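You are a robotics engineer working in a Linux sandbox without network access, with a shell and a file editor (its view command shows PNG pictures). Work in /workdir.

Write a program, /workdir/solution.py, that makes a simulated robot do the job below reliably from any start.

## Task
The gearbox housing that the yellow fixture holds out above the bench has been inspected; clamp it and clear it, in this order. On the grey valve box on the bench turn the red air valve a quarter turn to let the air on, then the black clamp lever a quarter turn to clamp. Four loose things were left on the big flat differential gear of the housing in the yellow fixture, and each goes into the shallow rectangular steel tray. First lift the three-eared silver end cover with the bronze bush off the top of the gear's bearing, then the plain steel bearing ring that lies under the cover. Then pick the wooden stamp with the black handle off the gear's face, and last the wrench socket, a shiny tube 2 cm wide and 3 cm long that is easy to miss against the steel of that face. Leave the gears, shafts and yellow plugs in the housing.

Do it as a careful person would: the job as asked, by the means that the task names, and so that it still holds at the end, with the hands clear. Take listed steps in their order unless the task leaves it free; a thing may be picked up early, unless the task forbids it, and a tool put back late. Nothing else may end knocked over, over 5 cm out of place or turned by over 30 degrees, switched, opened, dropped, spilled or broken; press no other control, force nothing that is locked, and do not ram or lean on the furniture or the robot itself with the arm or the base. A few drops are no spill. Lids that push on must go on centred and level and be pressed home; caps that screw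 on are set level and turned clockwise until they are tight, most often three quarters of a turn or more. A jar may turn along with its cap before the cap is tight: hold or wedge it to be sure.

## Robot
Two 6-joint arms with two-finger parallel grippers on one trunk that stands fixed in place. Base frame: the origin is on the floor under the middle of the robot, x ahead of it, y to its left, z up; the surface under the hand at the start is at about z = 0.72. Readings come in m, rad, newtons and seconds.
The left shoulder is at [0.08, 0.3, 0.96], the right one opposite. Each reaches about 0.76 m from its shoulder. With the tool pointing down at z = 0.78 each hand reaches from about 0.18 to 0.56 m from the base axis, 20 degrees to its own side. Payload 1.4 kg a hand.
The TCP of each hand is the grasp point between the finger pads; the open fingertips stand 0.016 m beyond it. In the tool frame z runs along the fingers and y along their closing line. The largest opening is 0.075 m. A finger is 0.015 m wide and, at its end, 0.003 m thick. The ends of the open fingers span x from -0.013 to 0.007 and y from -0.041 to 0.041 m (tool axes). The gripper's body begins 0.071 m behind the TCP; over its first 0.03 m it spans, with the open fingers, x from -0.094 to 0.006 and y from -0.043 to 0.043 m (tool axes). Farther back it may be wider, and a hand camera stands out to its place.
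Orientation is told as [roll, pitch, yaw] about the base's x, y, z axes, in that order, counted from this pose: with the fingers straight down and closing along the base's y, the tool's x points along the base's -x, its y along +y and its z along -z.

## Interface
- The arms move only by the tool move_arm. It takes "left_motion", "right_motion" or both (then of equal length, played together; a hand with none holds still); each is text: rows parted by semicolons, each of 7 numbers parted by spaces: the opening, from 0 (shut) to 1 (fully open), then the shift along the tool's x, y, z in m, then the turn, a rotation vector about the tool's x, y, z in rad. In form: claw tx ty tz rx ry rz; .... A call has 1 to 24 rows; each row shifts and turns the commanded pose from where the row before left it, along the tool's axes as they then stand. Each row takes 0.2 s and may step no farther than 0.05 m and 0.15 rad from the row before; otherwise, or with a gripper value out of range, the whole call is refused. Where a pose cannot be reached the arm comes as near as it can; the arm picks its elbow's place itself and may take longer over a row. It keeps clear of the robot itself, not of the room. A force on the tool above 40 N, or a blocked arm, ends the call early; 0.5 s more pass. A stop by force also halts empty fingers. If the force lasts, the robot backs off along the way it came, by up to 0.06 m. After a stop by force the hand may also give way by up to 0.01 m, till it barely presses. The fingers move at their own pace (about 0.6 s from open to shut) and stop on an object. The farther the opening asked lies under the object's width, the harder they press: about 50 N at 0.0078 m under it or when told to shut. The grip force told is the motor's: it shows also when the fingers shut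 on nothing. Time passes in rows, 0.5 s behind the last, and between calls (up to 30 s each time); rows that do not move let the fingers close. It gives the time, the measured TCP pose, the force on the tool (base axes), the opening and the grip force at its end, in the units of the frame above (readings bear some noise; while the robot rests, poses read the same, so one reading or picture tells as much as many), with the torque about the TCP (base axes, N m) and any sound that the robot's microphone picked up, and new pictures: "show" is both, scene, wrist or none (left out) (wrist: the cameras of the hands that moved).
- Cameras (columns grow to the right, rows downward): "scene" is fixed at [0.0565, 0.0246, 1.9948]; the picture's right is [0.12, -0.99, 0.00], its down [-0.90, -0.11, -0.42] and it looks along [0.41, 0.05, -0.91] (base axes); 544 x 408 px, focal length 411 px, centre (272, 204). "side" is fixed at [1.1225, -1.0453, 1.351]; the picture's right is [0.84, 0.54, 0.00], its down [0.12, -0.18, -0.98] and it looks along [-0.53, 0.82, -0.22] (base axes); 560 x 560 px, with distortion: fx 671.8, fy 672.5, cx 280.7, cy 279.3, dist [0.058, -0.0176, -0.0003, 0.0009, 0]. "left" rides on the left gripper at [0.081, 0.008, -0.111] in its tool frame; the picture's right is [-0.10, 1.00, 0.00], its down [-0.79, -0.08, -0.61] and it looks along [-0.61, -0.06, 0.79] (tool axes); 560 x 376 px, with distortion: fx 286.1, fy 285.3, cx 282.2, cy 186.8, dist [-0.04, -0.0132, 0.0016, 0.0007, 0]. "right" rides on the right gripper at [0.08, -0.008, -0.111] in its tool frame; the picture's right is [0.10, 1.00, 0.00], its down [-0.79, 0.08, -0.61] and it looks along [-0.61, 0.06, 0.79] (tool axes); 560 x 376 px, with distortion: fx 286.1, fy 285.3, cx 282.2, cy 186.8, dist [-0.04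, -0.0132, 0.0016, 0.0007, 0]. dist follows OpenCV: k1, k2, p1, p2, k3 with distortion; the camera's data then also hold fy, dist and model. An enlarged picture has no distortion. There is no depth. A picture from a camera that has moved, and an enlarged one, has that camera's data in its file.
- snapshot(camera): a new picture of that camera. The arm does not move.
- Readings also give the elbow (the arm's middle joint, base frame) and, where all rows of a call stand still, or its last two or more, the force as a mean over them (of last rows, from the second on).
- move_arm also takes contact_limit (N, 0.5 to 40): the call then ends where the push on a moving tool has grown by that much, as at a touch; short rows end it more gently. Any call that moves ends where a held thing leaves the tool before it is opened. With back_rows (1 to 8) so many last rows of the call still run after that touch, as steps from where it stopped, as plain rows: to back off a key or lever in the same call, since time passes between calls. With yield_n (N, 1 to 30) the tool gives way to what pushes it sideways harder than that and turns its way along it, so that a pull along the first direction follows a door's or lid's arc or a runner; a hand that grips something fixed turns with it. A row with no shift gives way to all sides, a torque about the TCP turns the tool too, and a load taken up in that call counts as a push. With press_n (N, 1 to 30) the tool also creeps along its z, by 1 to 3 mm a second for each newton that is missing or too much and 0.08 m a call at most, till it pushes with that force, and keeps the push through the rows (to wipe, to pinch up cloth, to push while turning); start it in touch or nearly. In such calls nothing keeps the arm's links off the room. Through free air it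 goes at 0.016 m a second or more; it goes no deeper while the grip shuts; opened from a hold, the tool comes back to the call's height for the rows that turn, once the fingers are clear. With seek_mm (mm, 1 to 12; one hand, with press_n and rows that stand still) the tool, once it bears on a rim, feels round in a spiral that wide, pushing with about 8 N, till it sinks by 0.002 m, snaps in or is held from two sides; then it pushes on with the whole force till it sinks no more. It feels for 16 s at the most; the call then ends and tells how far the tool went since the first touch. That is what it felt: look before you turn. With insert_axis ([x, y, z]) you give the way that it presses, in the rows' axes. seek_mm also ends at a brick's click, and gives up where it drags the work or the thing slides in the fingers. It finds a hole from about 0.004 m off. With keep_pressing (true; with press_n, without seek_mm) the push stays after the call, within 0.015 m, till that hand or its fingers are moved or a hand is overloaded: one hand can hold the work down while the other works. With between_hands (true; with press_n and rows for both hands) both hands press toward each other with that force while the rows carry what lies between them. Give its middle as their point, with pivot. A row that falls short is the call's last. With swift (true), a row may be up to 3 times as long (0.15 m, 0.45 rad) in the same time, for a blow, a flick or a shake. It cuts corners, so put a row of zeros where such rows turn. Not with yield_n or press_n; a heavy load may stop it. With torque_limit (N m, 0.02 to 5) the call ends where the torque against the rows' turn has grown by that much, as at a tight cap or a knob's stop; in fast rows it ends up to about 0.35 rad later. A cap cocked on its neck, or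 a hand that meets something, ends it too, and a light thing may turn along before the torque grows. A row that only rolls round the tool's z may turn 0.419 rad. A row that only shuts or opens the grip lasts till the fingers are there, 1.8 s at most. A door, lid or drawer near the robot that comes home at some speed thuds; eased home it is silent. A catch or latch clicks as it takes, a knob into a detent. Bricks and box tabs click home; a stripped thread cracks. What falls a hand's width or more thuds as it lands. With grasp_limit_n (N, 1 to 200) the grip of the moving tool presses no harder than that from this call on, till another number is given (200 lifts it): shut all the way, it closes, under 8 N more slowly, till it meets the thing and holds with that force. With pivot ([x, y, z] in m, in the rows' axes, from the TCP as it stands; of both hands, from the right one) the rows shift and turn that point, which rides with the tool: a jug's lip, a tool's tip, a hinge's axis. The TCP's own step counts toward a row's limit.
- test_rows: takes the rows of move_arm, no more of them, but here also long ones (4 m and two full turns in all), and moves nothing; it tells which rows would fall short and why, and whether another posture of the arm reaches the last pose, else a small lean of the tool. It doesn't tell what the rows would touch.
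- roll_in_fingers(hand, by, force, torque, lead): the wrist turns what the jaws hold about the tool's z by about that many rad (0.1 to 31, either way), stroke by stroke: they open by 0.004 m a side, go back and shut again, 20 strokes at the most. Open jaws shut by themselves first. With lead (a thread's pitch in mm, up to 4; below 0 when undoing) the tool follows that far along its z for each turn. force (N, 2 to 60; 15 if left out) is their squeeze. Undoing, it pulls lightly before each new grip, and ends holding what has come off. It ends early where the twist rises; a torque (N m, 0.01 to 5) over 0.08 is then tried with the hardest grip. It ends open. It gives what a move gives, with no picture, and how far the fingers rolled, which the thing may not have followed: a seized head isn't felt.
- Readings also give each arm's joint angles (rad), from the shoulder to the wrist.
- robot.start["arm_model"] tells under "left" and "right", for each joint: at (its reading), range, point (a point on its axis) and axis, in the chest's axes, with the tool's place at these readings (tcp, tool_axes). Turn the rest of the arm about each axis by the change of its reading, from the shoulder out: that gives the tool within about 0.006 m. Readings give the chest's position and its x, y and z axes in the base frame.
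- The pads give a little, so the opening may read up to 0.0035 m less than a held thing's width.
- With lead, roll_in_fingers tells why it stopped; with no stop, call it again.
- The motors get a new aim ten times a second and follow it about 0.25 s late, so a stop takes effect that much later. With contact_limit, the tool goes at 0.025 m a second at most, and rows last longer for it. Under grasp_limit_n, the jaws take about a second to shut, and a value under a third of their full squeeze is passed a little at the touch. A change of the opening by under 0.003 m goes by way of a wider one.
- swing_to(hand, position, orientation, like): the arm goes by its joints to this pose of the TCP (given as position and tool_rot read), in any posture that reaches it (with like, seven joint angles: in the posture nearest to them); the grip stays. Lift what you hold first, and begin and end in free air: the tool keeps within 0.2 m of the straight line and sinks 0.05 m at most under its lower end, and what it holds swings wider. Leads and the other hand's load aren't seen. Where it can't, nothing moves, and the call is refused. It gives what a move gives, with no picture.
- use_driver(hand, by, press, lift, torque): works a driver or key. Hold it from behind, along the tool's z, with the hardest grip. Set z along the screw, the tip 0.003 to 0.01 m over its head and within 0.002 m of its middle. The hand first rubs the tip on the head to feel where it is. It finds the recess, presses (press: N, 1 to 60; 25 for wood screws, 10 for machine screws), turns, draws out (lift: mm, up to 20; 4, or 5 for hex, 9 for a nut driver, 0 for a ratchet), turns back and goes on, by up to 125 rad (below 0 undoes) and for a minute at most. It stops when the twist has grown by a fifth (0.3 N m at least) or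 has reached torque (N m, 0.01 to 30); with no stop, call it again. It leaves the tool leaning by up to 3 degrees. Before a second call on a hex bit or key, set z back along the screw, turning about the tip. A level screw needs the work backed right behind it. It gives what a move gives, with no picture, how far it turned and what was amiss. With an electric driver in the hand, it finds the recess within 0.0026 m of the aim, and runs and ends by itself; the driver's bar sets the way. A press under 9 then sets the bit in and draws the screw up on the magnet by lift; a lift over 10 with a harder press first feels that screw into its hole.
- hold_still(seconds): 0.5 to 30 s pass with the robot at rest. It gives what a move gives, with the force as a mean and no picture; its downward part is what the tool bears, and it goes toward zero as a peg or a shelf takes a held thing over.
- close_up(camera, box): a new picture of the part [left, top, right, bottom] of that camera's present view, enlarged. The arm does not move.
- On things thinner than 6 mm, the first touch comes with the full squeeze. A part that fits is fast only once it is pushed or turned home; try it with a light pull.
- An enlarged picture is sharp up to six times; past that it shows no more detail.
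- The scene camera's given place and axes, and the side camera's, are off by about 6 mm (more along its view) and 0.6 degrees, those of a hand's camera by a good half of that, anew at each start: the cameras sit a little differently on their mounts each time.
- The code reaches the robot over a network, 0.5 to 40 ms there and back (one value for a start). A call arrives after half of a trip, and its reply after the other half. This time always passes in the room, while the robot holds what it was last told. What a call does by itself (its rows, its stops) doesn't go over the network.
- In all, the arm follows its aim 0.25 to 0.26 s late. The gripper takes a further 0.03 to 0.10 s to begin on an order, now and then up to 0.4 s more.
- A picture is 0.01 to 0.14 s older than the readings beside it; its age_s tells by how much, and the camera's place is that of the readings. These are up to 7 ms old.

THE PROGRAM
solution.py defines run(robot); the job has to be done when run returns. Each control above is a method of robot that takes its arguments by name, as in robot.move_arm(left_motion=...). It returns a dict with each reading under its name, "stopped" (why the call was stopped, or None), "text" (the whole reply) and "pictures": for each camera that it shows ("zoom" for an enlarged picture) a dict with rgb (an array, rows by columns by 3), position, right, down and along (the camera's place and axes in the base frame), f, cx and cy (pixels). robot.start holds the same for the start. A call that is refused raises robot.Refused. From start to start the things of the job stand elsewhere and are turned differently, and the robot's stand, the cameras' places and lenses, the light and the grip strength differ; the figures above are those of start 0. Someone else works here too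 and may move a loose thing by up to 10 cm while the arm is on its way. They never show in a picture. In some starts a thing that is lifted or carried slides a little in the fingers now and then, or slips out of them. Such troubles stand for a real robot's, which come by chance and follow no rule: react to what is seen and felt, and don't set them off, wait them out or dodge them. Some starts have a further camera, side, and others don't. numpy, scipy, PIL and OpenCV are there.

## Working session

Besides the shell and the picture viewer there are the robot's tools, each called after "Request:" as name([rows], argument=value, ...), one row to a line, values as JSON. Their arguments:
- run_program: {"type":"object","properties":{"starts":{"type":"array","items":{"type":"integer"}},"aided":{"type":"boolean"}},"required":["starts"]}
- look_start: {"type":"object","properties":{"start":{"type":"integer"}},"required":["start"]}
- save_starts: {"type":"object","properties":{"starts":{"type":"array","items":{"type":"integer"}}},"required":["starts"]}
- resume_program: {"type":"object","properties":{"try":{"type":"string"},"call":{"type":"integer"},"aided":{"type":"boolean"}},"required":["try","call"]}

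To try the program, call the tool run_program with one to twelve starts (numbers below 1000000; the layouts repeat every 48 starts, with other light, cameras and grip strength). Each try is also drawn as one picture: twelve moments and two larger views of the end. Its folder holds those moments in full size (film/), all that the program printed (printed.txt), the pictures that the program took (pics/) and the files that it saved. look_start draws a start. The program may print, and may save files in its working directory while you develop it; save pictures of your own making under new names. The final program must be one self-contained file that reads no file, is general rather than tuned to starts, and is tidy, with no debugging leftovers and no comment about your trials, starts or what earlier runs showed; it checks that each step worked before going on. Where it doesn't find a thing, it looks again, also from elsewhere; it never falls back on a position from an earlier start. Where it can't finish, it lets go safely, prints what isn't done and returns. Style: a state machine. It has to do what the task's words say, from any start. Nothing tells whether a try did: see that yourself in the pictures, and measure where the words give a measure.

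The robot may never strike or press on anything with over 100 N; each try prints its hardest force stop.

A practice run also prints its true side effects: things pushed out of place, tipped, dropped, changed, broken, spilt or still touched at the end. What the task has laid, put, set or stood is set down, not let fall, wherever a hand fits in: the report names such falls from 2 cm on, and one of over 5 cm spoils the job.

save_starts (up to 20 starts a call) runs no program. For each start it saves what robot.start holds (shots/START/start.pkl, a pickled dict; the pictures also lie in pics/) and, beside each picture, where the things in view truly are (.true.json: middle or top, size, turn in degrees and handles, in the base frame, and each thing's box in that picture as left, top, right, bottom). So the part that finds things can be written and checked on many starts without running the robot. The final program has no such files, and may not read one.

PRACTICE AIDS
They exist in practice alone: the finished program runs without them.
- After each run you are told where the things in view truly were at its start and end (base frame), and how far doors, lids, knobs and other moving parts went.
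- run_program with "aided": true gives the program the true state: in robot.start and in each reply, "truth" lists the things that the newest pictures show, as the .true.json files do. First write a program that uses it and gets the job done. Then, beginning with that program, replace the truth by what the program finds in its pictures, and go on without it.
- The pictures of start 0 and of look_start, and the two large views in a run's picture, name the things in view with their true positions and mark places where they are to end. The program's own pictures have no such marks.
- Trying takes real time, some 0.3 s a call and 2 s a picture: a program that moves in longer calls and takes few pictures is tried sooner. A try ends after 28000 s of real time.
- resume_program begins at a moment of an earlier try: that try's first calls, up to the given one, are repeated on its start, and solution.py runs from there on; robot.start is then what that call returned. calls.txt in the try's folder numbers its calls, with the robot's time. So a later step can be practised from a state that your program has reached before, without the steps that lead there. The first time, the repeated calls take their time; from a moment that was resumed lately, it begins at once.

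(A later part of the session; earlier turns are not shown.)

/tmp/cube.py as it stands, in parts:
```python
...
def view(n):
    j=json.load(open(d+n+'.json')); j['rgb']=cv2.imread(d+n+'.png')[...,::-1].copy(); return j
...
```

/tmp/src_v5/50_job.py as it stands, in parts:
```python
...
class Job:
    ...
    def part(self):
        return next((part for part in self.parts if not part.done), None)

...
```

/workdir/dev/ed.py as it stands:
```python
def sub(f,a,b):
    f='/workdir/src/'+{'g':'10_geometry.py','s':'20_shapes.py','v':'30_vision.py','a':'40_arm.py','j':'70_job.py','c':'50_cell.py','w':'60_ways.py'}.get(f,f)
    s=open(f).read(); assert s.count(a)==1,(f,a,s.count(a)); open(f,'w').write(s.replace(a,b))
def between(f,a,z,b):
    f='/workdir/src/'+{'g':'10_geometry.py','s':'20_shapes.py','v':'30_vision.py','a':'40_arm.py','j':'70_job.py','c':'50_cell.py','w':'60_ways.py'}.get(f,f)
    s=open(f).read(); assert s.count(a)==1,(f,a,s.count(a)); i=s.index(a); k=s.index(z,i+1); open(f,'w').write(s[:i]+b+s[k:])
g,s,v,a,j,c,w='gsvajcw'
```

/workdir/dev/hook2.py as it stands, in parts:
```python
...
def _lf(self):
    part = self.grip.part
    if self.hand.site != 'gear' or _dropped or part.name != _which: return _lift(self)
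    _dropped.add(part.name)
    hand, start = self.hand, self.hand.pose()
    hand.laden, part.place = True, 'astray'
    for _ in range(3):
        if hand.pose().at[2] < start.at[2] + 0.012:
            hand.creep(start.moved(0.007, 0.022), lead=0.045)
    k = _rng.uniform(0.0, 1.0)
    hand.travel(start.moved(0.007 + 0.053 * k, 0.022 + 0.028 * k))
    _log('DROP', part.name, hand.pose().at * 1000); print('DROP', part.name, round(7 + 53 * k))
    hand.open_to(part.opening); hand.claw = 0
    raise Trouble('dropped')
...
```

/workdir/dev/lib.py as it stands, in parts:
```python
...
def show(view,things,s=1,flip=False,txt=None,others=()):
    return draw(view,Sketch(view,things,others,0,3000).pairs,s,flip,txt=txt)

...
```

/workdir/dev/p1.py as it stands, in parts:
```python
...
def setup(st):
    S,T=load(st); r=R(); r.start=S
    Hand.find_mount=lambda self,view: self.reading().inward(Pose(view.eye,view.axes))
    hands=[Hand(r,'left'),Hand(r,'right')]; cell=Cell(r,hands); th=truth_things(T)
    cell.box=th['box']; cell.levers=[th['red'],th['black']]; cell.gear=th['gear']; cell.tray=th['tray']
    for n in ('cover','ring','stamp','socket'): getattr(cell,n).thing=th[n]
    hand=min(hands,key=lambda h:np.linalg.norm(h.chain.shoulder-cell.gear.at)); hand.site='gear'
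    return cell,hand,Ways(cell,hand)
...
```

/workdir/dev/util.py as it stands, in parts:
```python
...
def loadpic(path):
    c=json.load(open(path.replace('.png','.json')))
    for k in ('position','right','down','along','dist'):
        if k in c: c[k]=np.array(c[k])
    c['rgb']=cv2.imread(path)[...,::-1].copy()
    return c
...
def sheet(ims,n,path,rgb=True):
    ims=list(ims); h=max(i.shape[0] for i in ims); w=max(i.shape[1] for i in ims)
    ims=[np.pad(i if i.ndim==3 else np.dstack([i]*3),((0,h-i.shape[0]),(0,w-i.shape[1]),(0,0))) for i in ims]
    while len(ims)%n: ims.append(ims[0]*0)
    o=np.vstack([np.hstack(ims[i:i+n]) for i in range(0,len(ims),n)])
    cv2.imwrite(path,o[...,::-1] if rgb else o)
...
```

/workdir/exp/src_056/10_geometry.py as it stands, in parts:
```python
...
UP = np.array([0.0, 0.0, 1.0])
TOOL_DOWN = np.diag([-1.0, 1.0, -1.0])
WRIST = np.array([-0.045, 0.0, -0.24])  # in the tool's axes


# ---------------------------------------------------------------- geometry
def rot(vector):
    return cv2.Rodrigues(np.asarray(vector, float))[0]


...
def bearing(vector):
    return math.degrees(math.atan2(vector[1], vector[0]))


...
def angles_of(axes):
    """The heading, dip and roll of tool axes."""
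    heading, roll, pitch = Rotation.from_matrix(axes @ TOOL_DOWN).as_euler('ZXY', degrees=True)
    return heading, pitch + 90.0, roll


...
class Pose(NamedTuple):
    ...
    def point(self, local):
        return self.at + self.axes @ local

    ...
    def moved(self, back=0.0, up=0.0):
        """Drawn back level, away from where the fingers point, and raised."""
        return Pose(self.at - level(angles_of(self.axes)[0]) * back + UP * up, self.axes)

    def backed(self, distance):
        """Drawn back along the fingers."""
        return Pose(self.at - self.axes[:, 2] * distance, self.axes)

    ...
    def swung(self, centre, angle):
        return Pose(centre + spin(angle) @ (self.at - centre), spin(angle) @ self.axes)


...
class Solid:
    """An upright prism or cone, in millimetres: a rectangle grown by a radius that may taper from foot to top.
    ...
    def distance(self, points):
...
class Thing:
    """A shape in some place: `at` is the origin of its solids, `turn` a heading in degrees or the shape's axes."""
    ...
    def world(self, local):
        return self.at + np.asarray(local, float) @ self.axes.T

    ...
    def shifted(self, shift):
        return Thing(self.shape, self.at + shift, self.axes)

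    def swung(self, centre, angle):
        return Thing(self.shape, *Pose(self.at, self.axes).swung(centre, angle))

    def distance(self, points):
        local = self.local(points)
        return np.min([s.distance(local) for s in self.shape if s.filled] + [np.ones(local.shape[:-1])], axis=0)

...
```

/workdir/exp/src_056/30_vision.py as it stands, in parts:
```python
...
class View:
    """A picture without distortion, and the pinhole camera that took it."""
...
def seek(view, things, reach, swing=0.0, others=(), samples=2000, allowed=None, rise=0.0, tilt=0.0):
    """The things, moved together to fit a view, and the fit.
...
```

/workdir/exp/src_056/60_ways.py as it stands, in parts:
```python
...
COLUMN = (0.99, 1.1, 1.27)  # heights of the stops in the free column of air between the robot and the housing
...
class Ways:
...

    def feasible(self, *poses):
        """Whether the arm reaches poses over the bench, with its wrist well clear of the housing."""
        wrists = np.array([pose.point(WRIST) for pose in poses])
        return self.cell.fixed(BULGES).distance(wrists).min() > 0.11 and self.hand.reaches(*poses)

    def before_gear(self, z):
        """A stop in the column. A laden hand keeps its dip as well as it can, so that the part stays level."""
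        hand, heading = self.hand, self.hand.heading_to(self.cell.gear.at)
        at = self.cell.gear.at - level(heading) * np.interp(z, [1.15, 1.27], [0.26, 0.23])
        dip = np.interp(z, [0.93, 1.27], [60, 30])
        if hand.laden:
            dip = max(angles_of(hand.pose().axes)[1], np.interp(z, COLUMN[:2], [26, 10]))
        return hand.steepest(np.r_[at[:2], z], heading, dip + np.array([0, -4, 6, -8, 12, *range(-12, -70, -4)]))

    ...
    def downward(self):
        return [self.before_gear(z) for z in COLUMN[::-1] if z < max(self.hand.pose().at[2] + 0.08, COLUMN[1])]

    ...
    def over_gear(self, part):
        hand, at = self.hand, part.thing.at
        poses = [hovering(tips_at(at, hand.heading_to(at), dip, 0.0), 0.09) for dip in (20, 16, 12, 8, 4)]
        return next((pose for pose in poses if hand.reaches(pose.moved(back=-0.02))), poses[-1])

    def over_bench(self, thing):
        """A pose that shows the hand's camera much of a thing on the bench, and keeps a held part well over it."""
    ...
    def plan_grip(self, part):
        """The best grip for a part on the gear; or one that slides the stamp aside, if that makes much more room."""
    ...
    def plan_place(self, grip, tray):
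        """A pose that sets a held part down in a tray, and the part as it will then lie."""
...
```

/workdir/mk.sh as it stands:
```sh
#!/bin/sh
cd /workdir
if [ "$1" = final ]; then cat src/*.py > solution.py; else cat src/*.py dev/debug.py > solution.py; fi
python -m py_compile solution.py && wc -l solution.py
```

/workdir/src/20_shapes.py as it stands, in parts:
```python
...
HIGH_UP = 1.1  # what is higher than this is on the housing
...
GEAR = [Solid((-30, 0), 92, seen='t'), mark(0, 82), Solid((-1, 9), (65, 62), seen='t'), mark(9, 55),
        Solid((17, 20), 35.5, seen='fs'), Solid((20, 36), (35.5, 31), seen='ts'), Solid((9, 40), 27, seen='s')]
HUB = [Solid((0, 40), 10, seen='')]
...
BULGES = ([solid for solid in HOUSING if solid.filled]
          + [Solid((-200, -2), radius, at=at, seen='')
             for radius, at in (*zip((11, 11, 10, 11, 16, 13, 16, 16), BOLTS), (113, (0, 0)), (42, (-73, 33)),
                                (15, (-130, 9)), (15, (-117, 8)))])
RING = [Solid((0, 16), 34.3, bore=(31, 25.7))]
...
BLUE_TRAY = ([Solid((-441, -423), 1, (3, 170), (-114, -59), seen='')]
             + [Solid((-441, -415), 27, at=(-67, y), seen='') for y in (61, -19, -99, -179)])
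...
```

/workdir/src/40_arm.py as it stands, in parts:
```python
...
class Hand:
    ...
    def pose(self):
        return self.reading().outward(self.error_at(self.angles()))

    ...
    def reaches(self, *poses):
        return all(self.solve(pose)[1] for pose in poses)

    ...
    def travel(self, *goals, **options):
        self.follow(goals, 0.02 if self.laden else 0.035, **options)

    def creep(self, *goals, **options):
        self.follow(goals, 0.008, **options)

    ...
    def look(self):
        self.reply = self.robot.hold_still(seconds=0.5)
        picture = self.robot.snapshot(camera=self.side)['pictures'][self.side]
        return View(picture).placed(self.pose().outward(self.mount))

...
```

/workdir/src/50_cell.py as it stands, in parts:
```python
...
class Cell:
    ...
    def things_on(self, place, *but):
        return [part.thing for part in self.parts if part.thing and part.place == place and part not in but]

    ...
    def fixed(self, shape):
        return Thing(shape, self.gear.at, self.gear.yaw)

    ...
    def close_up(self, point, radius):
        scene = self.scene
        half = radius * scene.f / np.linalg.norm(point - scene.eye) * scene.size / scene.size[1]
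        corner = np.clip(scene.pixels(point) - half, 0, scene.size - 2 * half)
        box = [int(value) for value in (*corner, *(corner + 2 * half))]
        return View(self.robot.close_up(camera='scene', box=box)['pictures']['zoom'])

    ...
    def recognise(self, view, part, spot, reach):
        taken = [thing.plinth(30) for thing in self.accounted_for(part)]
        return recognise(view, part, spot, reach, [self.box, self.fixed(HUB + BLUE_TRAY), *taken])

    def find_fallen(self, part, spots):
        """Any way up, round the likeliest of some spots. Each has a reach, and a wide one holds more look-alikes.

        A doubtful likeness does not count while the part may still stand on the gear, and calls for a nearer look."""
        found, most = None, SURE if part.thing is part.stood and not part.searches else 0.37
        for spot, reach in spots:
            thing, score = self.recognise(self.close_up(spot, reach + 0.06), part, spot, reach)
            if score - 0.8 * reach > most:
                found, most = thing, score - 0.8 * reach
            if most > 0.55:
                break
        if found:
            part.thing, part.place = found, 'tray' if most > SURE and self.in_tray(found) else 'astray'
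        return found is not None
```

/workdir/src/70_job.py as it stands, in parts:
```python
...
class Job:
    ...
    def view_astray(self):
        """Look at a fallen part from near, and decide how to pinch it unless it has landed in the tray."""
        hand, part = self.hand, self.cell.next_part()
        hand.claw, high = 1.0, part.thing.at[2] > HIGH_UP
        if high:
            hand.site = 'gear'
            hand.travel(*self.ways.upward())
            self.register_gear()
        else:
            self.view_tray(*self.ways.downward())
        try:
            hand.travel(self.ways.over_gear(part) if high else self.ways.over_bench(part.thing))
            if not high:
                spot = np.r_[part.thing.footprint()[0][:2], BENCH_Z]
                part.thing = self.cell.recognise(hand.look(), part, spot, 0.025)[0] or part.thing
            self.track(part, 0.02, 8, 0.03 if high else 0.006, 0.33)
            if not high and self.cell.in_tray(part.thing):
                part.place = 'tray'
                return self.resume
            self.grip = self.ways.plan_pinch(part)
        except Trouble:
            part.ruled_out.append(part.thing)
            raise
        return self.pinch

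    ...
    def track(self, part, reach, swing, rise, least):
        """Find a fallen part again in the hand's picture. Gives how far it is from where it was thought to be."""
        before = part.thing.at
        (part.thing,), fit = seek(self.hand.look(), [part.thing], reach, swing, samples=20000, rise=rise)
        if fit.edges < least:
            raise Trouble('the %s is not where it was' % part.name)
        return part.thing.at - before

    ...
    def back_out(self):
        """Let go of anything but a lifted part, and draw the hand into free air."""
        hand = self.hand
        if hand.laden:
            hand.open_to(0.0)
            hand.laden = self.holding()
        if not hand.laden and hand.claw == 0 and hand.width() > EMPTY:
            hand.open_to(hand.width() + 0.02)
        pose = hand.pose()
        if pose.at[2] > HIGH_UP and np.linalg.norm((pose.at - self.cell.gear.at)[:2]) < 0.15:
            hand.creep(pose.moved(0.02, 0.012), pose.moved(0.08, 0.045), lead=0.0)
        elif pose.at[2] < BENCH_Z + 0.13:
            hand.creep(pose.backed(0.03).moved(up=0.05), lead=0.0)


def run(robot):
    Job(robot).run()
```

View /tmp/v/a.png

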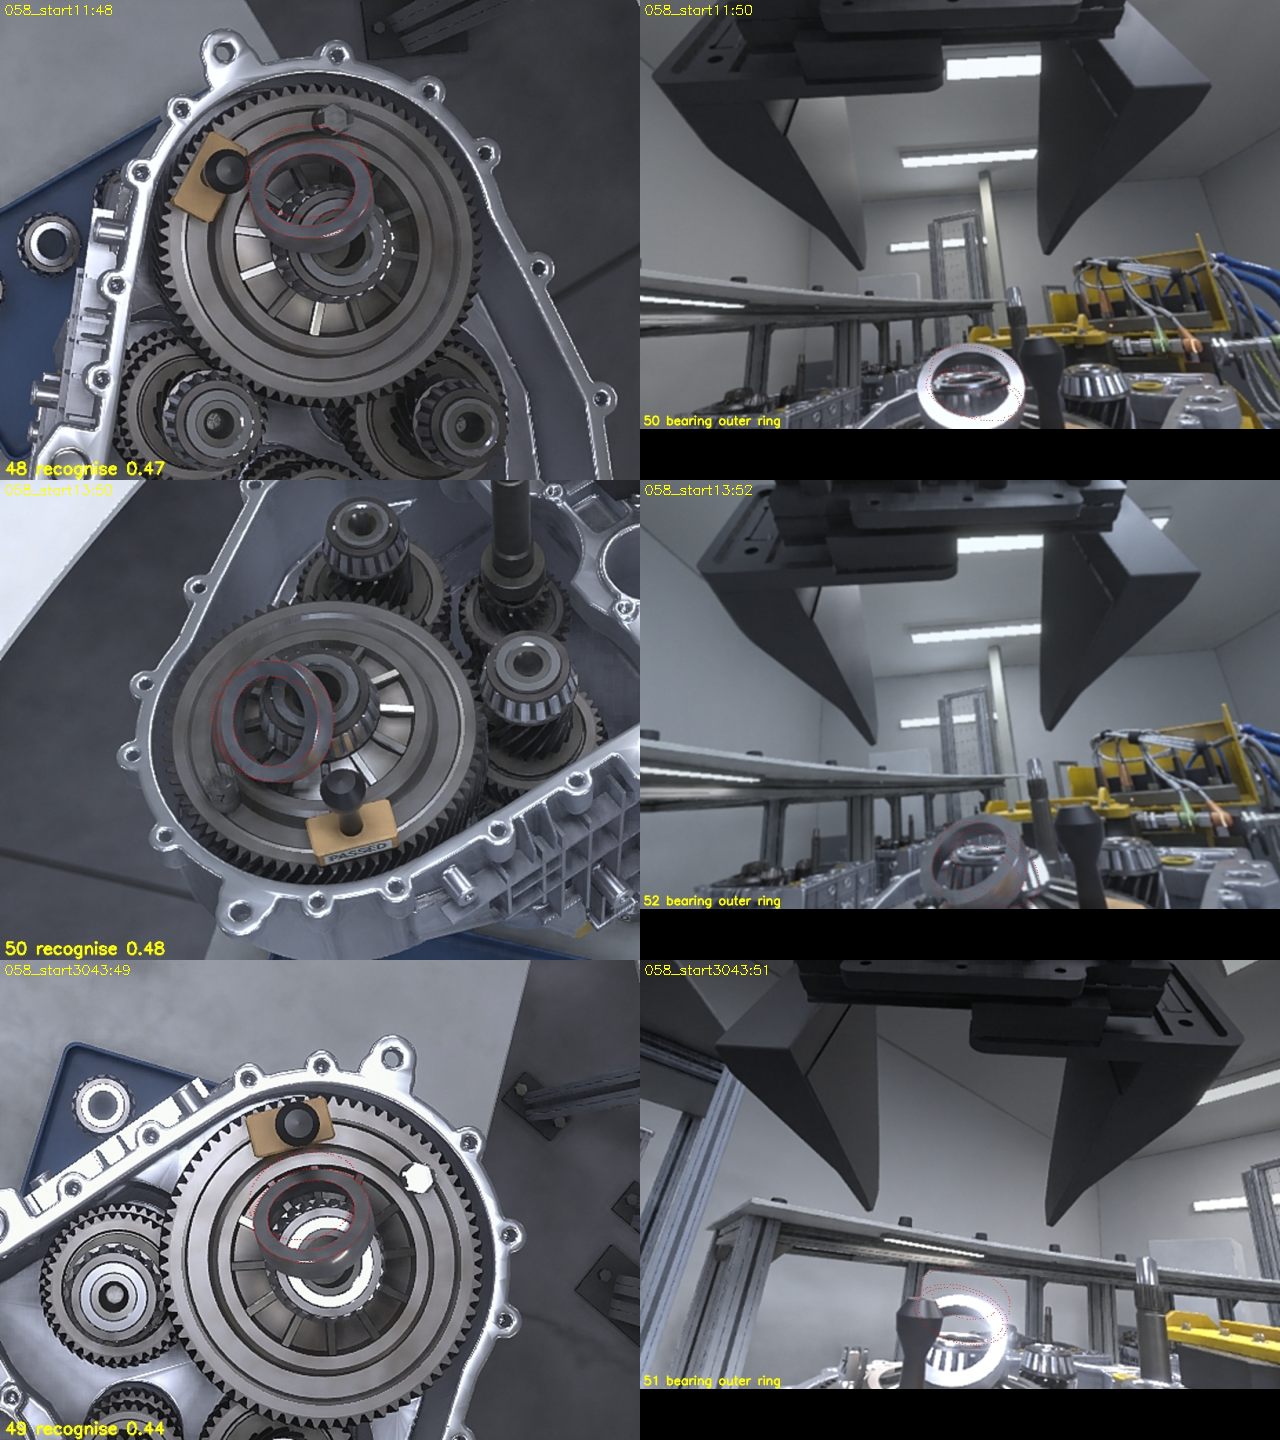

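```bash
cd /workdir/runs; for s in 058_start3043 058_start11 058_start13 058_start17 056_start3043 039_start5 058_start9; do echo == $s; grep "TRUTH bearing outer ring" $s/log.txt | cut -c1-110 | sed -n '1p;$p'; done; for s in 058_start5 058_start0; do echo == $s;  grep "TRUTH bearing end\|DROP" $s/log.txt | cut -c1-110 | head -8; done; ls 058_start11/pics | tail -30 | tr '\n' ' '; cat ../dev/util.py | head -30
```

```text
== 058_start3043
[  0.0]     TRUTH bearing outer ring [ 654. -303. 1209.] -135.0 tilt 0 [1.201, 1.217]
[166.4]     TRUTH bearing outer ring [ 631. -300. 1201.] -125.0 tilt 45 [1.162, 1.24]
== 058_start11
[  0.0]     TRUTH bearing outer ring [ 627.  299. 1209.] -90.0 tilt 0 [1.201, 1.217]
[154.3]     TRUTH bearing outer ring [ 596.  298. 1199.] -90.0 tilt 38 [1.171, 1.226]
== 058_start13
[  0.0]     TRUTH bearing outer ring [ 627.  299. 1209.] -90.0 tilt 0 [1.201, 1.217]
[150.4]     TRUTH bearing outer ring [ 602.  314. 1199.] -98.0 tilt 39 [1.164, 1.234]
== 058_start17
[  0.0]     TRUTH bearing outer ring [ 627.  249. 1209.] -90.0 tilt 0 [1.201, 1.217]
[157.1]     TRUTH bearing outer ring [ 601.  266. 1199.] -95.0 tilt 39 [1.163, 1.234]
== 056_start3043
[  0.0]     TRUTH bearing outer ring [ 654. -303. 1209.] -135.0 tilt 0 [1.201, 1.217]
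[243.9]     TRUTH bearing outer ring [ 628. -299. 1200.] -130.0 tilt 41 [1.163, 1.237]
== 039_start5
[  0.0]     TRUTH bearing outer ring [ 627.  249. 1209.] -90.0 [1.201, 1.217]
[ 99.5]     TRUTH bearing outer ring [ 619.  273. 1200.] -95.0 [1.165, 1.235]
== 058_start9
[  0.0]     TRUTH bearing outer ring [ 627.  299. 1209.] -90.0 tilt 0 [1.201, 1.217]
[151.9]     TRUTH bearing outer ring [ 565.  353. 1175.] -111.0 tilt 13 [1.158, 1.193]
== 058_start5
[  0.0]     TRUTH bearing end cover [ 630.  246. 1227.] -90.0 tilt 0 [1.217, 1.237]
[ 68.5]     TRUTH bearing end cover [ 402.  273. 1255.] -90.0 tilt 1 [1.244, 1.266]
[ 81.6]     TRUTH bearing end cover [403. 231. 741.] -99.0 tilt 180 [0.731, 0.751]
[131.3]     TRUTH bearing end cover [403. 233. 741.] -99.0 tilt 180 [0.731, 0.751]
[192.2]     TRUTH bearing end cover [324. -95. 862.] -150.0 tilt 170 [0.842, 0.883]
[196.4]     TRUTH bearing end cover [ 393. -211.  811.] -172.0 tilt 169 [0.79, 0.831]
[210.7]     TRUTH bearing end cover [ 403. -221.  745.] -173.0 tilt 180 [0.735, 0.755]
[258.7] DROP bearing ring [ 618.3  264.7 1234.8]
== 058_start0
[  0.0]     TRUTH bearing end cover [ 630.  246. 1227.] -90.0 tilt 0 [1.217, 1.237]
[ 64.4] DROP end cover [ 626.3  253.7 1267.7]
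[ 72.0]     TRUTH bearing end cover [ 615.  249. 1227.] -90.0 tilt 0 [1.217, 1.237]
[134.1]     TRUTH bearing end cover [ 393.  269. 1251.] -91.0 tilt 0 [1.241, 1.262]
[145.2]     TRUTH bearing end cover [296. 234. 730.] -98.0 tilt 0 [0.72, 0.74]
[206.5]     TRUTH bearing end cover [ 418.  265. 1244.] -95.0 tilt 55 [1.204, 1.284]
[217.7]     TRUTH bearing end cover [361. -21. 857.] -118.0 tilt 44 [0.819, 0.895]
[223.3]     TRUTH bearing end cover [367. -80. 815.] -137.0 tilt 5 [0.801, 0.829]
116_zoom.json 116_zoom.png 118_scene.json 118_scene.png 119_zoom.json 119_zoom.png 121_scene.json 121_scene.png 122_zoom.json 122_zoom.png 123_zoom.json 123_zoom.png 127_left.json 127_left.png 130_left.json 130_left.png 132_scene.json 132_scene.png 133_zoom.json 133_zoom.png 135_scene.json 135_scene.png 136_zoom.json 136_zoom.png 138_scene.json 138_scene.png 139_zoom.json 139_zoom.png 140_zoom.json 140_zoom.png import numpy as np, pickle, json, glob, cv2
def load(s):
    d=pickle.load(open(f'/workdir/shots/{s}/start.pkl','rb'))
    T={}
    for f in glob.glob(f'/workdir/shots/{s}/pics/*.true.json'):
        for t in json.load(open(f))['things']: T[t['name']]=t
    return d,T
def loadpic(path):
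    c=json.load(open(path.replace('.png','.json')))
    for k in ('position','right','down','along','dist'):
        if k in c: c[k]=np.array(c[k])
    c['rgb']=cv2.imread(path)[...,::-1].copy()
    return c
def proj(c,P):
    d=np.asarray(P,float)-c['position']; z=d@c['along']; x=d@c['right']/z; y=d@c['down']/z
    if 'dist' in c:
        k1,k2,p1,p2,k3=c['dist']; r=x*x+y*y; g=1+k1*r+k2*r*r+k3*r**3
        x,y=x*g+2*p1*x*y+p2*(r+2*x*x), y*g+p1*(r+2*y*y)+2*p2*x*y
    return np.stack([c['cx']+c['f']*x,c['cy']+c.get('fy',c['f'])*y],-1)
def rectify(c,ctr,z,half,res):
    n=int(2*half/res); g=(np.arange(n)-(n-1)/2)*res
    X=ctr[0]-g[:,None]+0*g[None]; Y=ctr[1]-g[None]+0*g[:,None]
    uv=proj(c,np.stack([X,Y,X*0+z],-1)).astype(np.float32)-0.5
    return cv2.remap(c['rgb'],uv[...,0],uv[...,1],cv2.INTER_CUBIC)
def sheet(ims,n,path,rgb=True):
    ims=list(ims); h=max(i.shape[0] for i in ims); w=max(i.shape[1] for i in ims)
    ims=[np.pad(i if i.ndim==3 else np.dstack([i]*3),((0,h-i.shape[0]),(0,w-i.shape[1]),(0,0))) for i in ims]
    while len(ims)%n: ims.append(ims[0]*0)
    o=np.vstack([np.hstack(ims[i:i+n]) for i in range(0,len(ims),n)])
    cv2.imwrite(path,o[...,::-1] if rgb else o)
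```

```bash
cd /workdir; diff exp/src_056/50_cell.py src/50_cell.py; diff exp/src_056/70_job.py src/70_job.py; diff exp/src_056/20_shapes.py src/20_shapes.py; cat dev/ed.py; cp -r src exp/src_058
```

```text
47c47
<                           [(0, 0), (180, 0), (138, 22), (138, 98)], [(22, 0), (22, 60), (158, 0), (158, 60)],
---
>                           [(0, 0), (180, 0), (138, 22), (138, 98)], list(product((22, 48, 158), (0, 60))),
51c51
<                          [(0, 0), (180, 0)], [(22, 0), (158, 0)],
---
>                          [(0, 0), (180, 0)], [(22, 0), (48, 0), (132, 0), (158, 0)],
191c191
<         return recognise(view, part, spot, reach, [self.box, self.fixed(GEAR + BLUE_TRAY), *taken])
---
>         return recognise(view, part, spot, reach, [self.box, self.fixed(HUB + BLUE_TRAY), *taken])
204a205
>         self.hand.anchor()
328c329
<             yield cell.gear.at, 0.09
---
>             yield cell.gear.at + UP * 0.005, 0.09
17a18
> HUB = [Solid((0, 40), 10, seen='')]
def sub(f,a,b):
    f='/workdir/src/'+{'g':'10_geometry.py','s':'20_shapes.py','v':'30_vision.py','a':'40_arm.py','j':'70_job.py','c':'50_cell.py','w':'60_ways.py'}.get(f,f)
    s=open(f).read(); assert s.count(a)==1,(f,a,s.count(a)); open(f,'w').write(s.replace(a,b))
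def between(f,a,z,b):
    f='/workdir/src/'+{'g':'10_geometry.py','s':'20_shapes.py','v':'30_vision.py','a':'40_arm.py','j':'70_job.py','c':'50_cell.py','w':'60_ways.py'}.get(f,f)
    s=open(f).read(); assert s.count(a)==1,(f,a,s.count(a)); i=s.index(a); k=s.index(z,i+1); open(f,'w').write(s[:i]+b+s[k:])
g,s,v,a,j,c,w='gsvajcw'
```

```bash
cd /workdir/dev; export PYTHONPATH=.:$PYTHONPATH; python - <<'E'
from ed import *
sub(s,"HUB = [Solid((0, 40), 10, seen='')]\n","")
sub(c,"self.fixed(HUB + BLUE_TRAY)","self.fixed(GEAR + BLUE_TRAY)")
sub(c,"[(22, 0), (48, 0), (132, 0), (158, 0)]","[(22, 0), (158, 0)]")
sub(j,"yield cell.gear.at + UP * 0.005, 0.09","yield cell.gear.at, 0.09")
sub(c,'''    def find_fallen(self, part, spots):''','''    def leaning_ring(self, view):
        """How the ring would lean on its bearing after sliding off it, and how well that fits the view."""
        slant = Thing(RING, self.gear.at + [0.023, 0, 0.033], rot([0, math.radians(41), 0]))
        others = [self.gear, *self.things_on('gear', self.ring)]
        fits = [seek(view, [slant.swung(self.gear.at, angle)], 0.005, 8, others, 500, tilt=4)
                for angle in range(0, 360, 20)]
        return max(((thing, fit.edges) for (thing,), fit in fits), key=lambda pair: pair[1])

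    def find_fallen(self, part, spots):''')
sub(c,'''            thing, score = self.recognise(self.close_up(spot, reach + 0.06), part, spot, reach)
''','''            view = self.close_up(spot, reach + 0.06)
            found = [self.recognise(view, part, spot, reach)]
            if part is self.ring and spot[2] > HIGH_UP:
                found.append(self.leaning_ring(view))
            thing, score = max(found, key=lambda pair: pair[1])
''')
E
cat > g3.py <<'E'
from lib import *
from p1 import setup
import re
cases=[('058_start3043',19),('058_start11',11),('058_start13',13),('058_start17',17),('056_start3043',19),('039_start5',5),('058_start9',9)]
ims=[]
for name,st in cases:
    log=open('../runs/%s/log.txt'%name).read()
    m=re.findall(r'seek other33 \[4\] at \[([^\]]*)\] yaw (-?\d+)',log)
    g=np.array((m[0][0] if m else '629.9 247.7 1161').split(),float)/1000
    f=sorted(glob.glob('../runs/%s/pics/*_zoom.png'%name))[-1] if st!=5 else '../runs/039_start5/pics/079_zoom.png'
    v=View(loadpic(f)); cell,hand,w=setup(st); part=cell.ring
    d=g-cell.gear.at
    tr=np.array(re.findall(r'TRUTH bearing outer ring \[([^\]]*)\]',log)[-1].split(),float)/1000+d
    cell.gear=cell.gear.shifted(d); cell.cover.place='tray'; cell.cover.thing=None
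    for p in (cell.stamp,cell.socket): p.thing=p.thing.shifted(d)
    part.place='astray'
    for fn in (lambda: cell.recognise(v,part,g,0.09),lambda: cell.leaning_ring(v)):
        t0=time.time(); t,e=fn()
        print(name,f[-14:],(t.world([0,0,.008])-tr)*1000,'%.0f %.0f e %.2f %.0fs'%(np.degrees(np.arccos(t.axes[2,2])),bearing(t.axes[:,2]),e,time.time()-t0))
        ims.append(cv2.resize(show(v,[t],1,txt='%.2f'%e),None,fx=.6,fy=.6,interpolation=cv2.INTER_AREA))
sheet(ims,4,'/tmp/v/a.png')
E
python g3.py
```

```text
058_start3043 s/142_zoom.png [ 32.2819 -54.5288 -21.7245] 47 112 e 0.21 3s
058_start3043 s/142_zoom.png [-2.7147 -1.2653 -0.7329] 38 172 e 0.47 2s
058_start11 s/140_zoom.png [ -5.7538   7.7187 -18.7673] 37 -44 e 0.47 3s
058_start11 s/140_zoom.png [-0.3625 -0.4631  1.2612] 38 180 e 0.60 2s
058_start13 s/146_zoom.png [ 10.59    14.5571 -19.8903] 49 -106 e 0.41 3s
058_start13 s/146_zoom.png [ 0.5072 -0.2247  1.0765] 41 148 e 0.78 2s
058_start17 s/141_zoom.png [  2.6935  12.3049 -19.5409] 45 -89 e 0.49 3s
058_start17 s/141_zoom.png [-0.5908 -1.1149  1.1014] 40 144 e 0.73 2s
056_start3043 s/192_zoom.png [ 32.2833 -55.9948 -20.635 ] 46 105 e 0.24 3s
056_start3043 s/192_zoom.png [-1.5365 -1.7061  0.059 ] 41 171 e 0.72 2s
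039_start5 s/079_zoom.png [  9.8357  13.6774 -19.4737] 33 125 e 0.34 3s
039_start5 s/079_zoom.png [-0.3897  1.1072 -0.2311] 44 109 e 0.83 2s
058_start9 s/166_zoom.png [ 1.7033  2.6875 -6.0275] 5 153 e 0.51 3s
058_start9 s/166_zoom.png [ 87.8513 -34.4416  23.6378] 55 36 e 0.35 2s
```

```bash
cd /workdir/dev; export PYTHONPATH=.:$PYTHONPATH; cat > q1.py <<'E'
from p1 import *
import sys
out={}
for st in range(int(sys.argv[2]),48,2):
    cell,hand,w=setup(st); row=[]
    try:
        p=w.over_bench(cell.tray); row.append(np.r_[p.at*1000,angles_of(p.axes)].round())
        for part in cell.parts[:1]:
            part.stood=part.thing
            g=w.plan_grip(part); part.place='astray'; p,laid=w.plan_place(g,cell.tray); row.append(np.r_[p.at*1000,angles_of(p.axes)].round())
    except Trouble as e: row.append(str(e))
    print(st,*row,flush=True)
E
(python q1.py a 0 > /tmp/q1a0.txt & python q1.py a 1 > /tmp/q1a1.txt; wait)
python - <<'E'
from ed import *
sub(c,'''            found = [self.recognise(view, part, spot, reach)]
            if part is self.ring and spot[2] > HIGH_UP:
                found.append(self.leaning_ring(view))
            thing, score = max(found, key=lambda pair: pair[1])
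''','''            fits = [self.recognise(view, part, spot, reach)]
            if part is self.ring and spot[2] > HIGH_UP:
                fits.append(self.leaning_ring(view))
            thing, score = max(fits, key=lambda pair: pair[1])
''')
sub(g,"WRIST = np.array([-0.045, 0.0, -0.24])  # in the tool's axes\n","WRIST = np.array([-0.045, 0.0, -0.24])  # in the tool's axes\nKNUCKLE = np.array([-0.09, 0.0, -0.17])  # the wrist's motor, which stands out ahead of steep fingers\n")
between(w,"    def feasible(self, *poses):","    def before_gear",'''    def off_housing(self, *poses):
        return self.cell.fixed(BULGES).distance(np.array([pose.point(KNUCKLE) for pose in poses])).min() > 0.065

    def feasible(self, *poses):
        return self.off_housing(*poses) and self.hand.reaches(*poses)

''')
sub(w,"dip = max(angles_of(hand.pose().axes)[1], np.interp(z, COLUMN[:2], [26, 10]))","dip = np.clip(angles_of(hand.pose().axes)[1], np.interp(z, COLUMN[:2], [26, 10]), 60)")
sub(j,'''            hand.creep(pose.backed(0.03).moved(up=0.05), lead=0.0)
''','''            hand.creep(pose.backed(0.03).moved(up=0.05), lead=0.0)
        elif not self.ways.off_housing(pose):
            hand.creep(pose.moved(0.04), lead=0.0)
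''')
sub(j,'''            hand.travel(self.ways.over_gear(part) if high else self.ways.over_bench(part.thing))
            if not high:
                spot''','''            if high:
                hand.travel(self.ways.over_gear(part))
            else:
                hand.travel(*self.ways.downward(), self.ways.over_bench(part.thing))
                spot''')
sub(j,"self.track(part, 0.02, 8, 0.03 if high else 0.006, 0.33)","self.track(part, *((0.01, 8, 0.015, 0.25) if high else (0.02, 8, 0.006, 0.33)))")
sub(j,'''        before = part.thing.at
        (part.thing,), fit = seek(self.hand.look(), [part.thing], reach, swing, samples=20000, rise=rise)
''','''        before, others = part.thing.at, [self.cell.gear, *self.cell.things_on('gear')]
        (part.thing,), fit = seek(self.hand.look(), [part.thing], reach, swing, others, 20000, rise=rise)
''')
E
(python q1.py b 0 > /tmp/q1b0.txt & python q1.py b 1 > /tmp/q1b1.txt; wait); cat /tmp/q1a?.txt | sort -n > /tmp/q1a.txt;  cat /tmp/q1b?.txt | sort -n > /tmp/q1b.txt; wc -l /tmp/q1b.txt; diff /tmp/q1a.txt /tmp/q1b.txt; head -3 /tmp/q1b.txt
```

```text
48 /tmp/q1b.txt
0 [300.  46. 880. -49.  82.   0.] [350. -67. 756. -49.  32.   0.]
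1 [307. -22. 880. -55.  88.   0.] [ 357. -140.  756.  -55.   32.    0.]
2 [314. -33. 880. -55.  82.   0.] [ 406. -123.  756.  -55.   32.    0.]
```

```bash
cd /workdir; diff -r exp/src_058 src; awk 'length>120{print FILENAME": "FNR}' src/*; ./mk.sh; cat dev/hook.py
```

```text
diff -r exp/src_058/10_geometry.py src/10_geometry.py
20a21
> KNUCKLE = np.array([-0.09, 0.0, -0.17])  # the wrist's motor, which stands out ahead of steep fingers
diff -r exp/src_058/20_shapes.py src/20_shapes.py
18d17
< HUB = [Solid((0, 40), 10, seen='')]
diff -r exp/src_058/50_cell.py src/50_cell.py
51c51
<                          [(0, 0), (180, 0)], [(22, 0), (48, 0), (132, 0), (158, 0)],
---
>                          [(0, 0), (180, 0)], [(22, 0), (158, 0)],
191c191,199
<         return recognise(view, part, spot, reach, [self.box, self.fixed(HUB + BLUE_TRAY), *taken])
---
>         return recognise(view, part, spot, reach, [self.box, self.fixed(GEAR + BLUE_TRAY), *taken])
> 
>     def leaning_ring(self, view):
>         """How the ring would lean on its bearing after sliding off it, and how well that fits the view."""
>         slant = Thing(RING, self.gear.at + [0.023, 0, 0.033], rot([0, math.radians(41), 0]))
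>         others = [self.gear, *self.things_on('gear', self.ring)]
>         fits = [seek(view, [slant.swung(self.gear.at, angle)], 0.005, 8, others, 500, tilt=4)
>                 for angle in range(0, 360, 20)]
>         return max(((thing, fit.edges) for (thing,), fit in fits), key=lambda pair: pair[1])
199c207,211
<             thing, score = self.recognise(self.close_up(spot, reach + 0.06), part, spot, reach)
---
>             view = self.close_up(spot, reach + 0.06)
>             fits = [self.recognise(view, part, spot, reach)]
>             if part is self.ring and spot[2] > HIGH_UP:
>                 fits.append(self.leaning_ring(view))
>             thing, score = max(fits, key=lambda pair: pair[1])
diff -r exp/src_058/60_ways.py src/60_ways.py
59a60,62
>     def off_housing(self, *poses):
>         return self.cell.fixed(BULGES).distance(np.array([pose.point(KNUCKLE) for pose in poses])).min() > 0.065
> 
61,63c64
<         """Whether the arm reaches poses over the bench, with its wrist well clear of the housing."""
<         wrists = np.array([pose.point(WRIST) for pose in poses])
<         return self.cell.fixed(BULGES).distance(wrists).min() > 0.11 and self.hand.reaches(*poses)
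---
>         return self.off_housing(*poses) and self.hand.reaches(*poses)
71c72
<             dip = max(angles_of(hand.pose().axes)[1], np.interp(z, COLUMN[:2], [26, 10]))
---
>             dip = np.clip(angles_of(hand.pose().axes)[1], np.interp(z, COLUMN[:2], [26, 10]), 60)
diff -r exp/src_058/70_job.py src/70_job.py
269,270c269,272
<             hand.travel(self.ways.over_gear(part) if high else self.ways.over_bench(part.thing))
<             if not high:
---
>             if high:
>                 hand.travel(self.ways.over_gear(part))
>             else:
>                 hand.travel(*self.ways.downward(), self.ways.over_bench(part.thing))
273c275
<             self.track(part, 0.02, 8, 0.03 if high else 0.006, 0.33)
---
>             self.track(part, *((0.01, 8, 0.015, 0.25) if high else (0.02, 8, 0.006, 0.33)))
329c331
<             yield cell.gear.at + UP * 0.005, 0.09
---
>             yield cell.gear.at, 0.09
350,351c352,353
<         before = part.thing.at
<         (part.thing,), fit = seek(self.hand.look(), [part.thing], reach, swing, samples=20000, rise=rise)
---
>         before, others = part.thing.at, [self.cell.gear, *self.cell.things_on('gear')]
>         (part.thing,), fit = seek(self.hand.look(), [part.thing], reach, swing, others, 20000, rise=rise)
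400a403,404
>         elif not self.ways.off_housing(pose):
>             hand.creep(pose.moved(0.04), lead=0.0)
1808 solution.py


# ================================================================ drop test
_rng = np.random.default_rng(int(_time.time() * 1000) % 100000)
_dropped = set()
_survey = Job.survey
def _sv(self):
    _survey(self); self.turned = 2
    return self.leave_levers
_sv.__name__ = 'survey'; Job.survey = _sv
_lift = Job.lift
def _lf(self):
    part = self.grip.part
    if self.hand.site != 'gear' or part.name in _dropped or _rng.random() < 0.25: return _lift(self)
    _dropped.add(part.name)
    hand, start = self.hand, self.hand.pose()
    hand.laden, part.place = True, 'astray'
    for _ in range(3):
        if hand.pose().at[2] < start.at[2] + 0.012:
            hand.creep(start.moved(0.007, 0.022), lead=0.045)
    way = [start.moved(0.06, 0.05), start.moved(0.11, 0.07), self.ways.before_gear(COLUMN[-1])] + self.ways.downward()[1:]
    poses = hand.steps(way, 0.02); k = int(_rng.uniform(0.0, 1.0) * len(poses))
    hand.travel(*poses[:k + 1])
    _log('DROP', part.name, hand.pose().at * 1000); print('DROP', part.name, np.round(hand.pose().at * 1000))
    hand.open_to(part.opening); hand.claw = 0
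    raise Trouble('dropped')
_lf.__name__ = 'lift'; Job.lift = _lf
```

```bash
cd /workdir; sed -i "s/^_which = .*/_which = 'bearing ring'/; s/k = _rng.uniform(0.0, 1.0)/k = _rng.uniform(0.25, 0.7)/" dev/hook2.py; ./mk.sh; cat dev/hook2.py >> solution.py
```

```text
1808 solution.py
```

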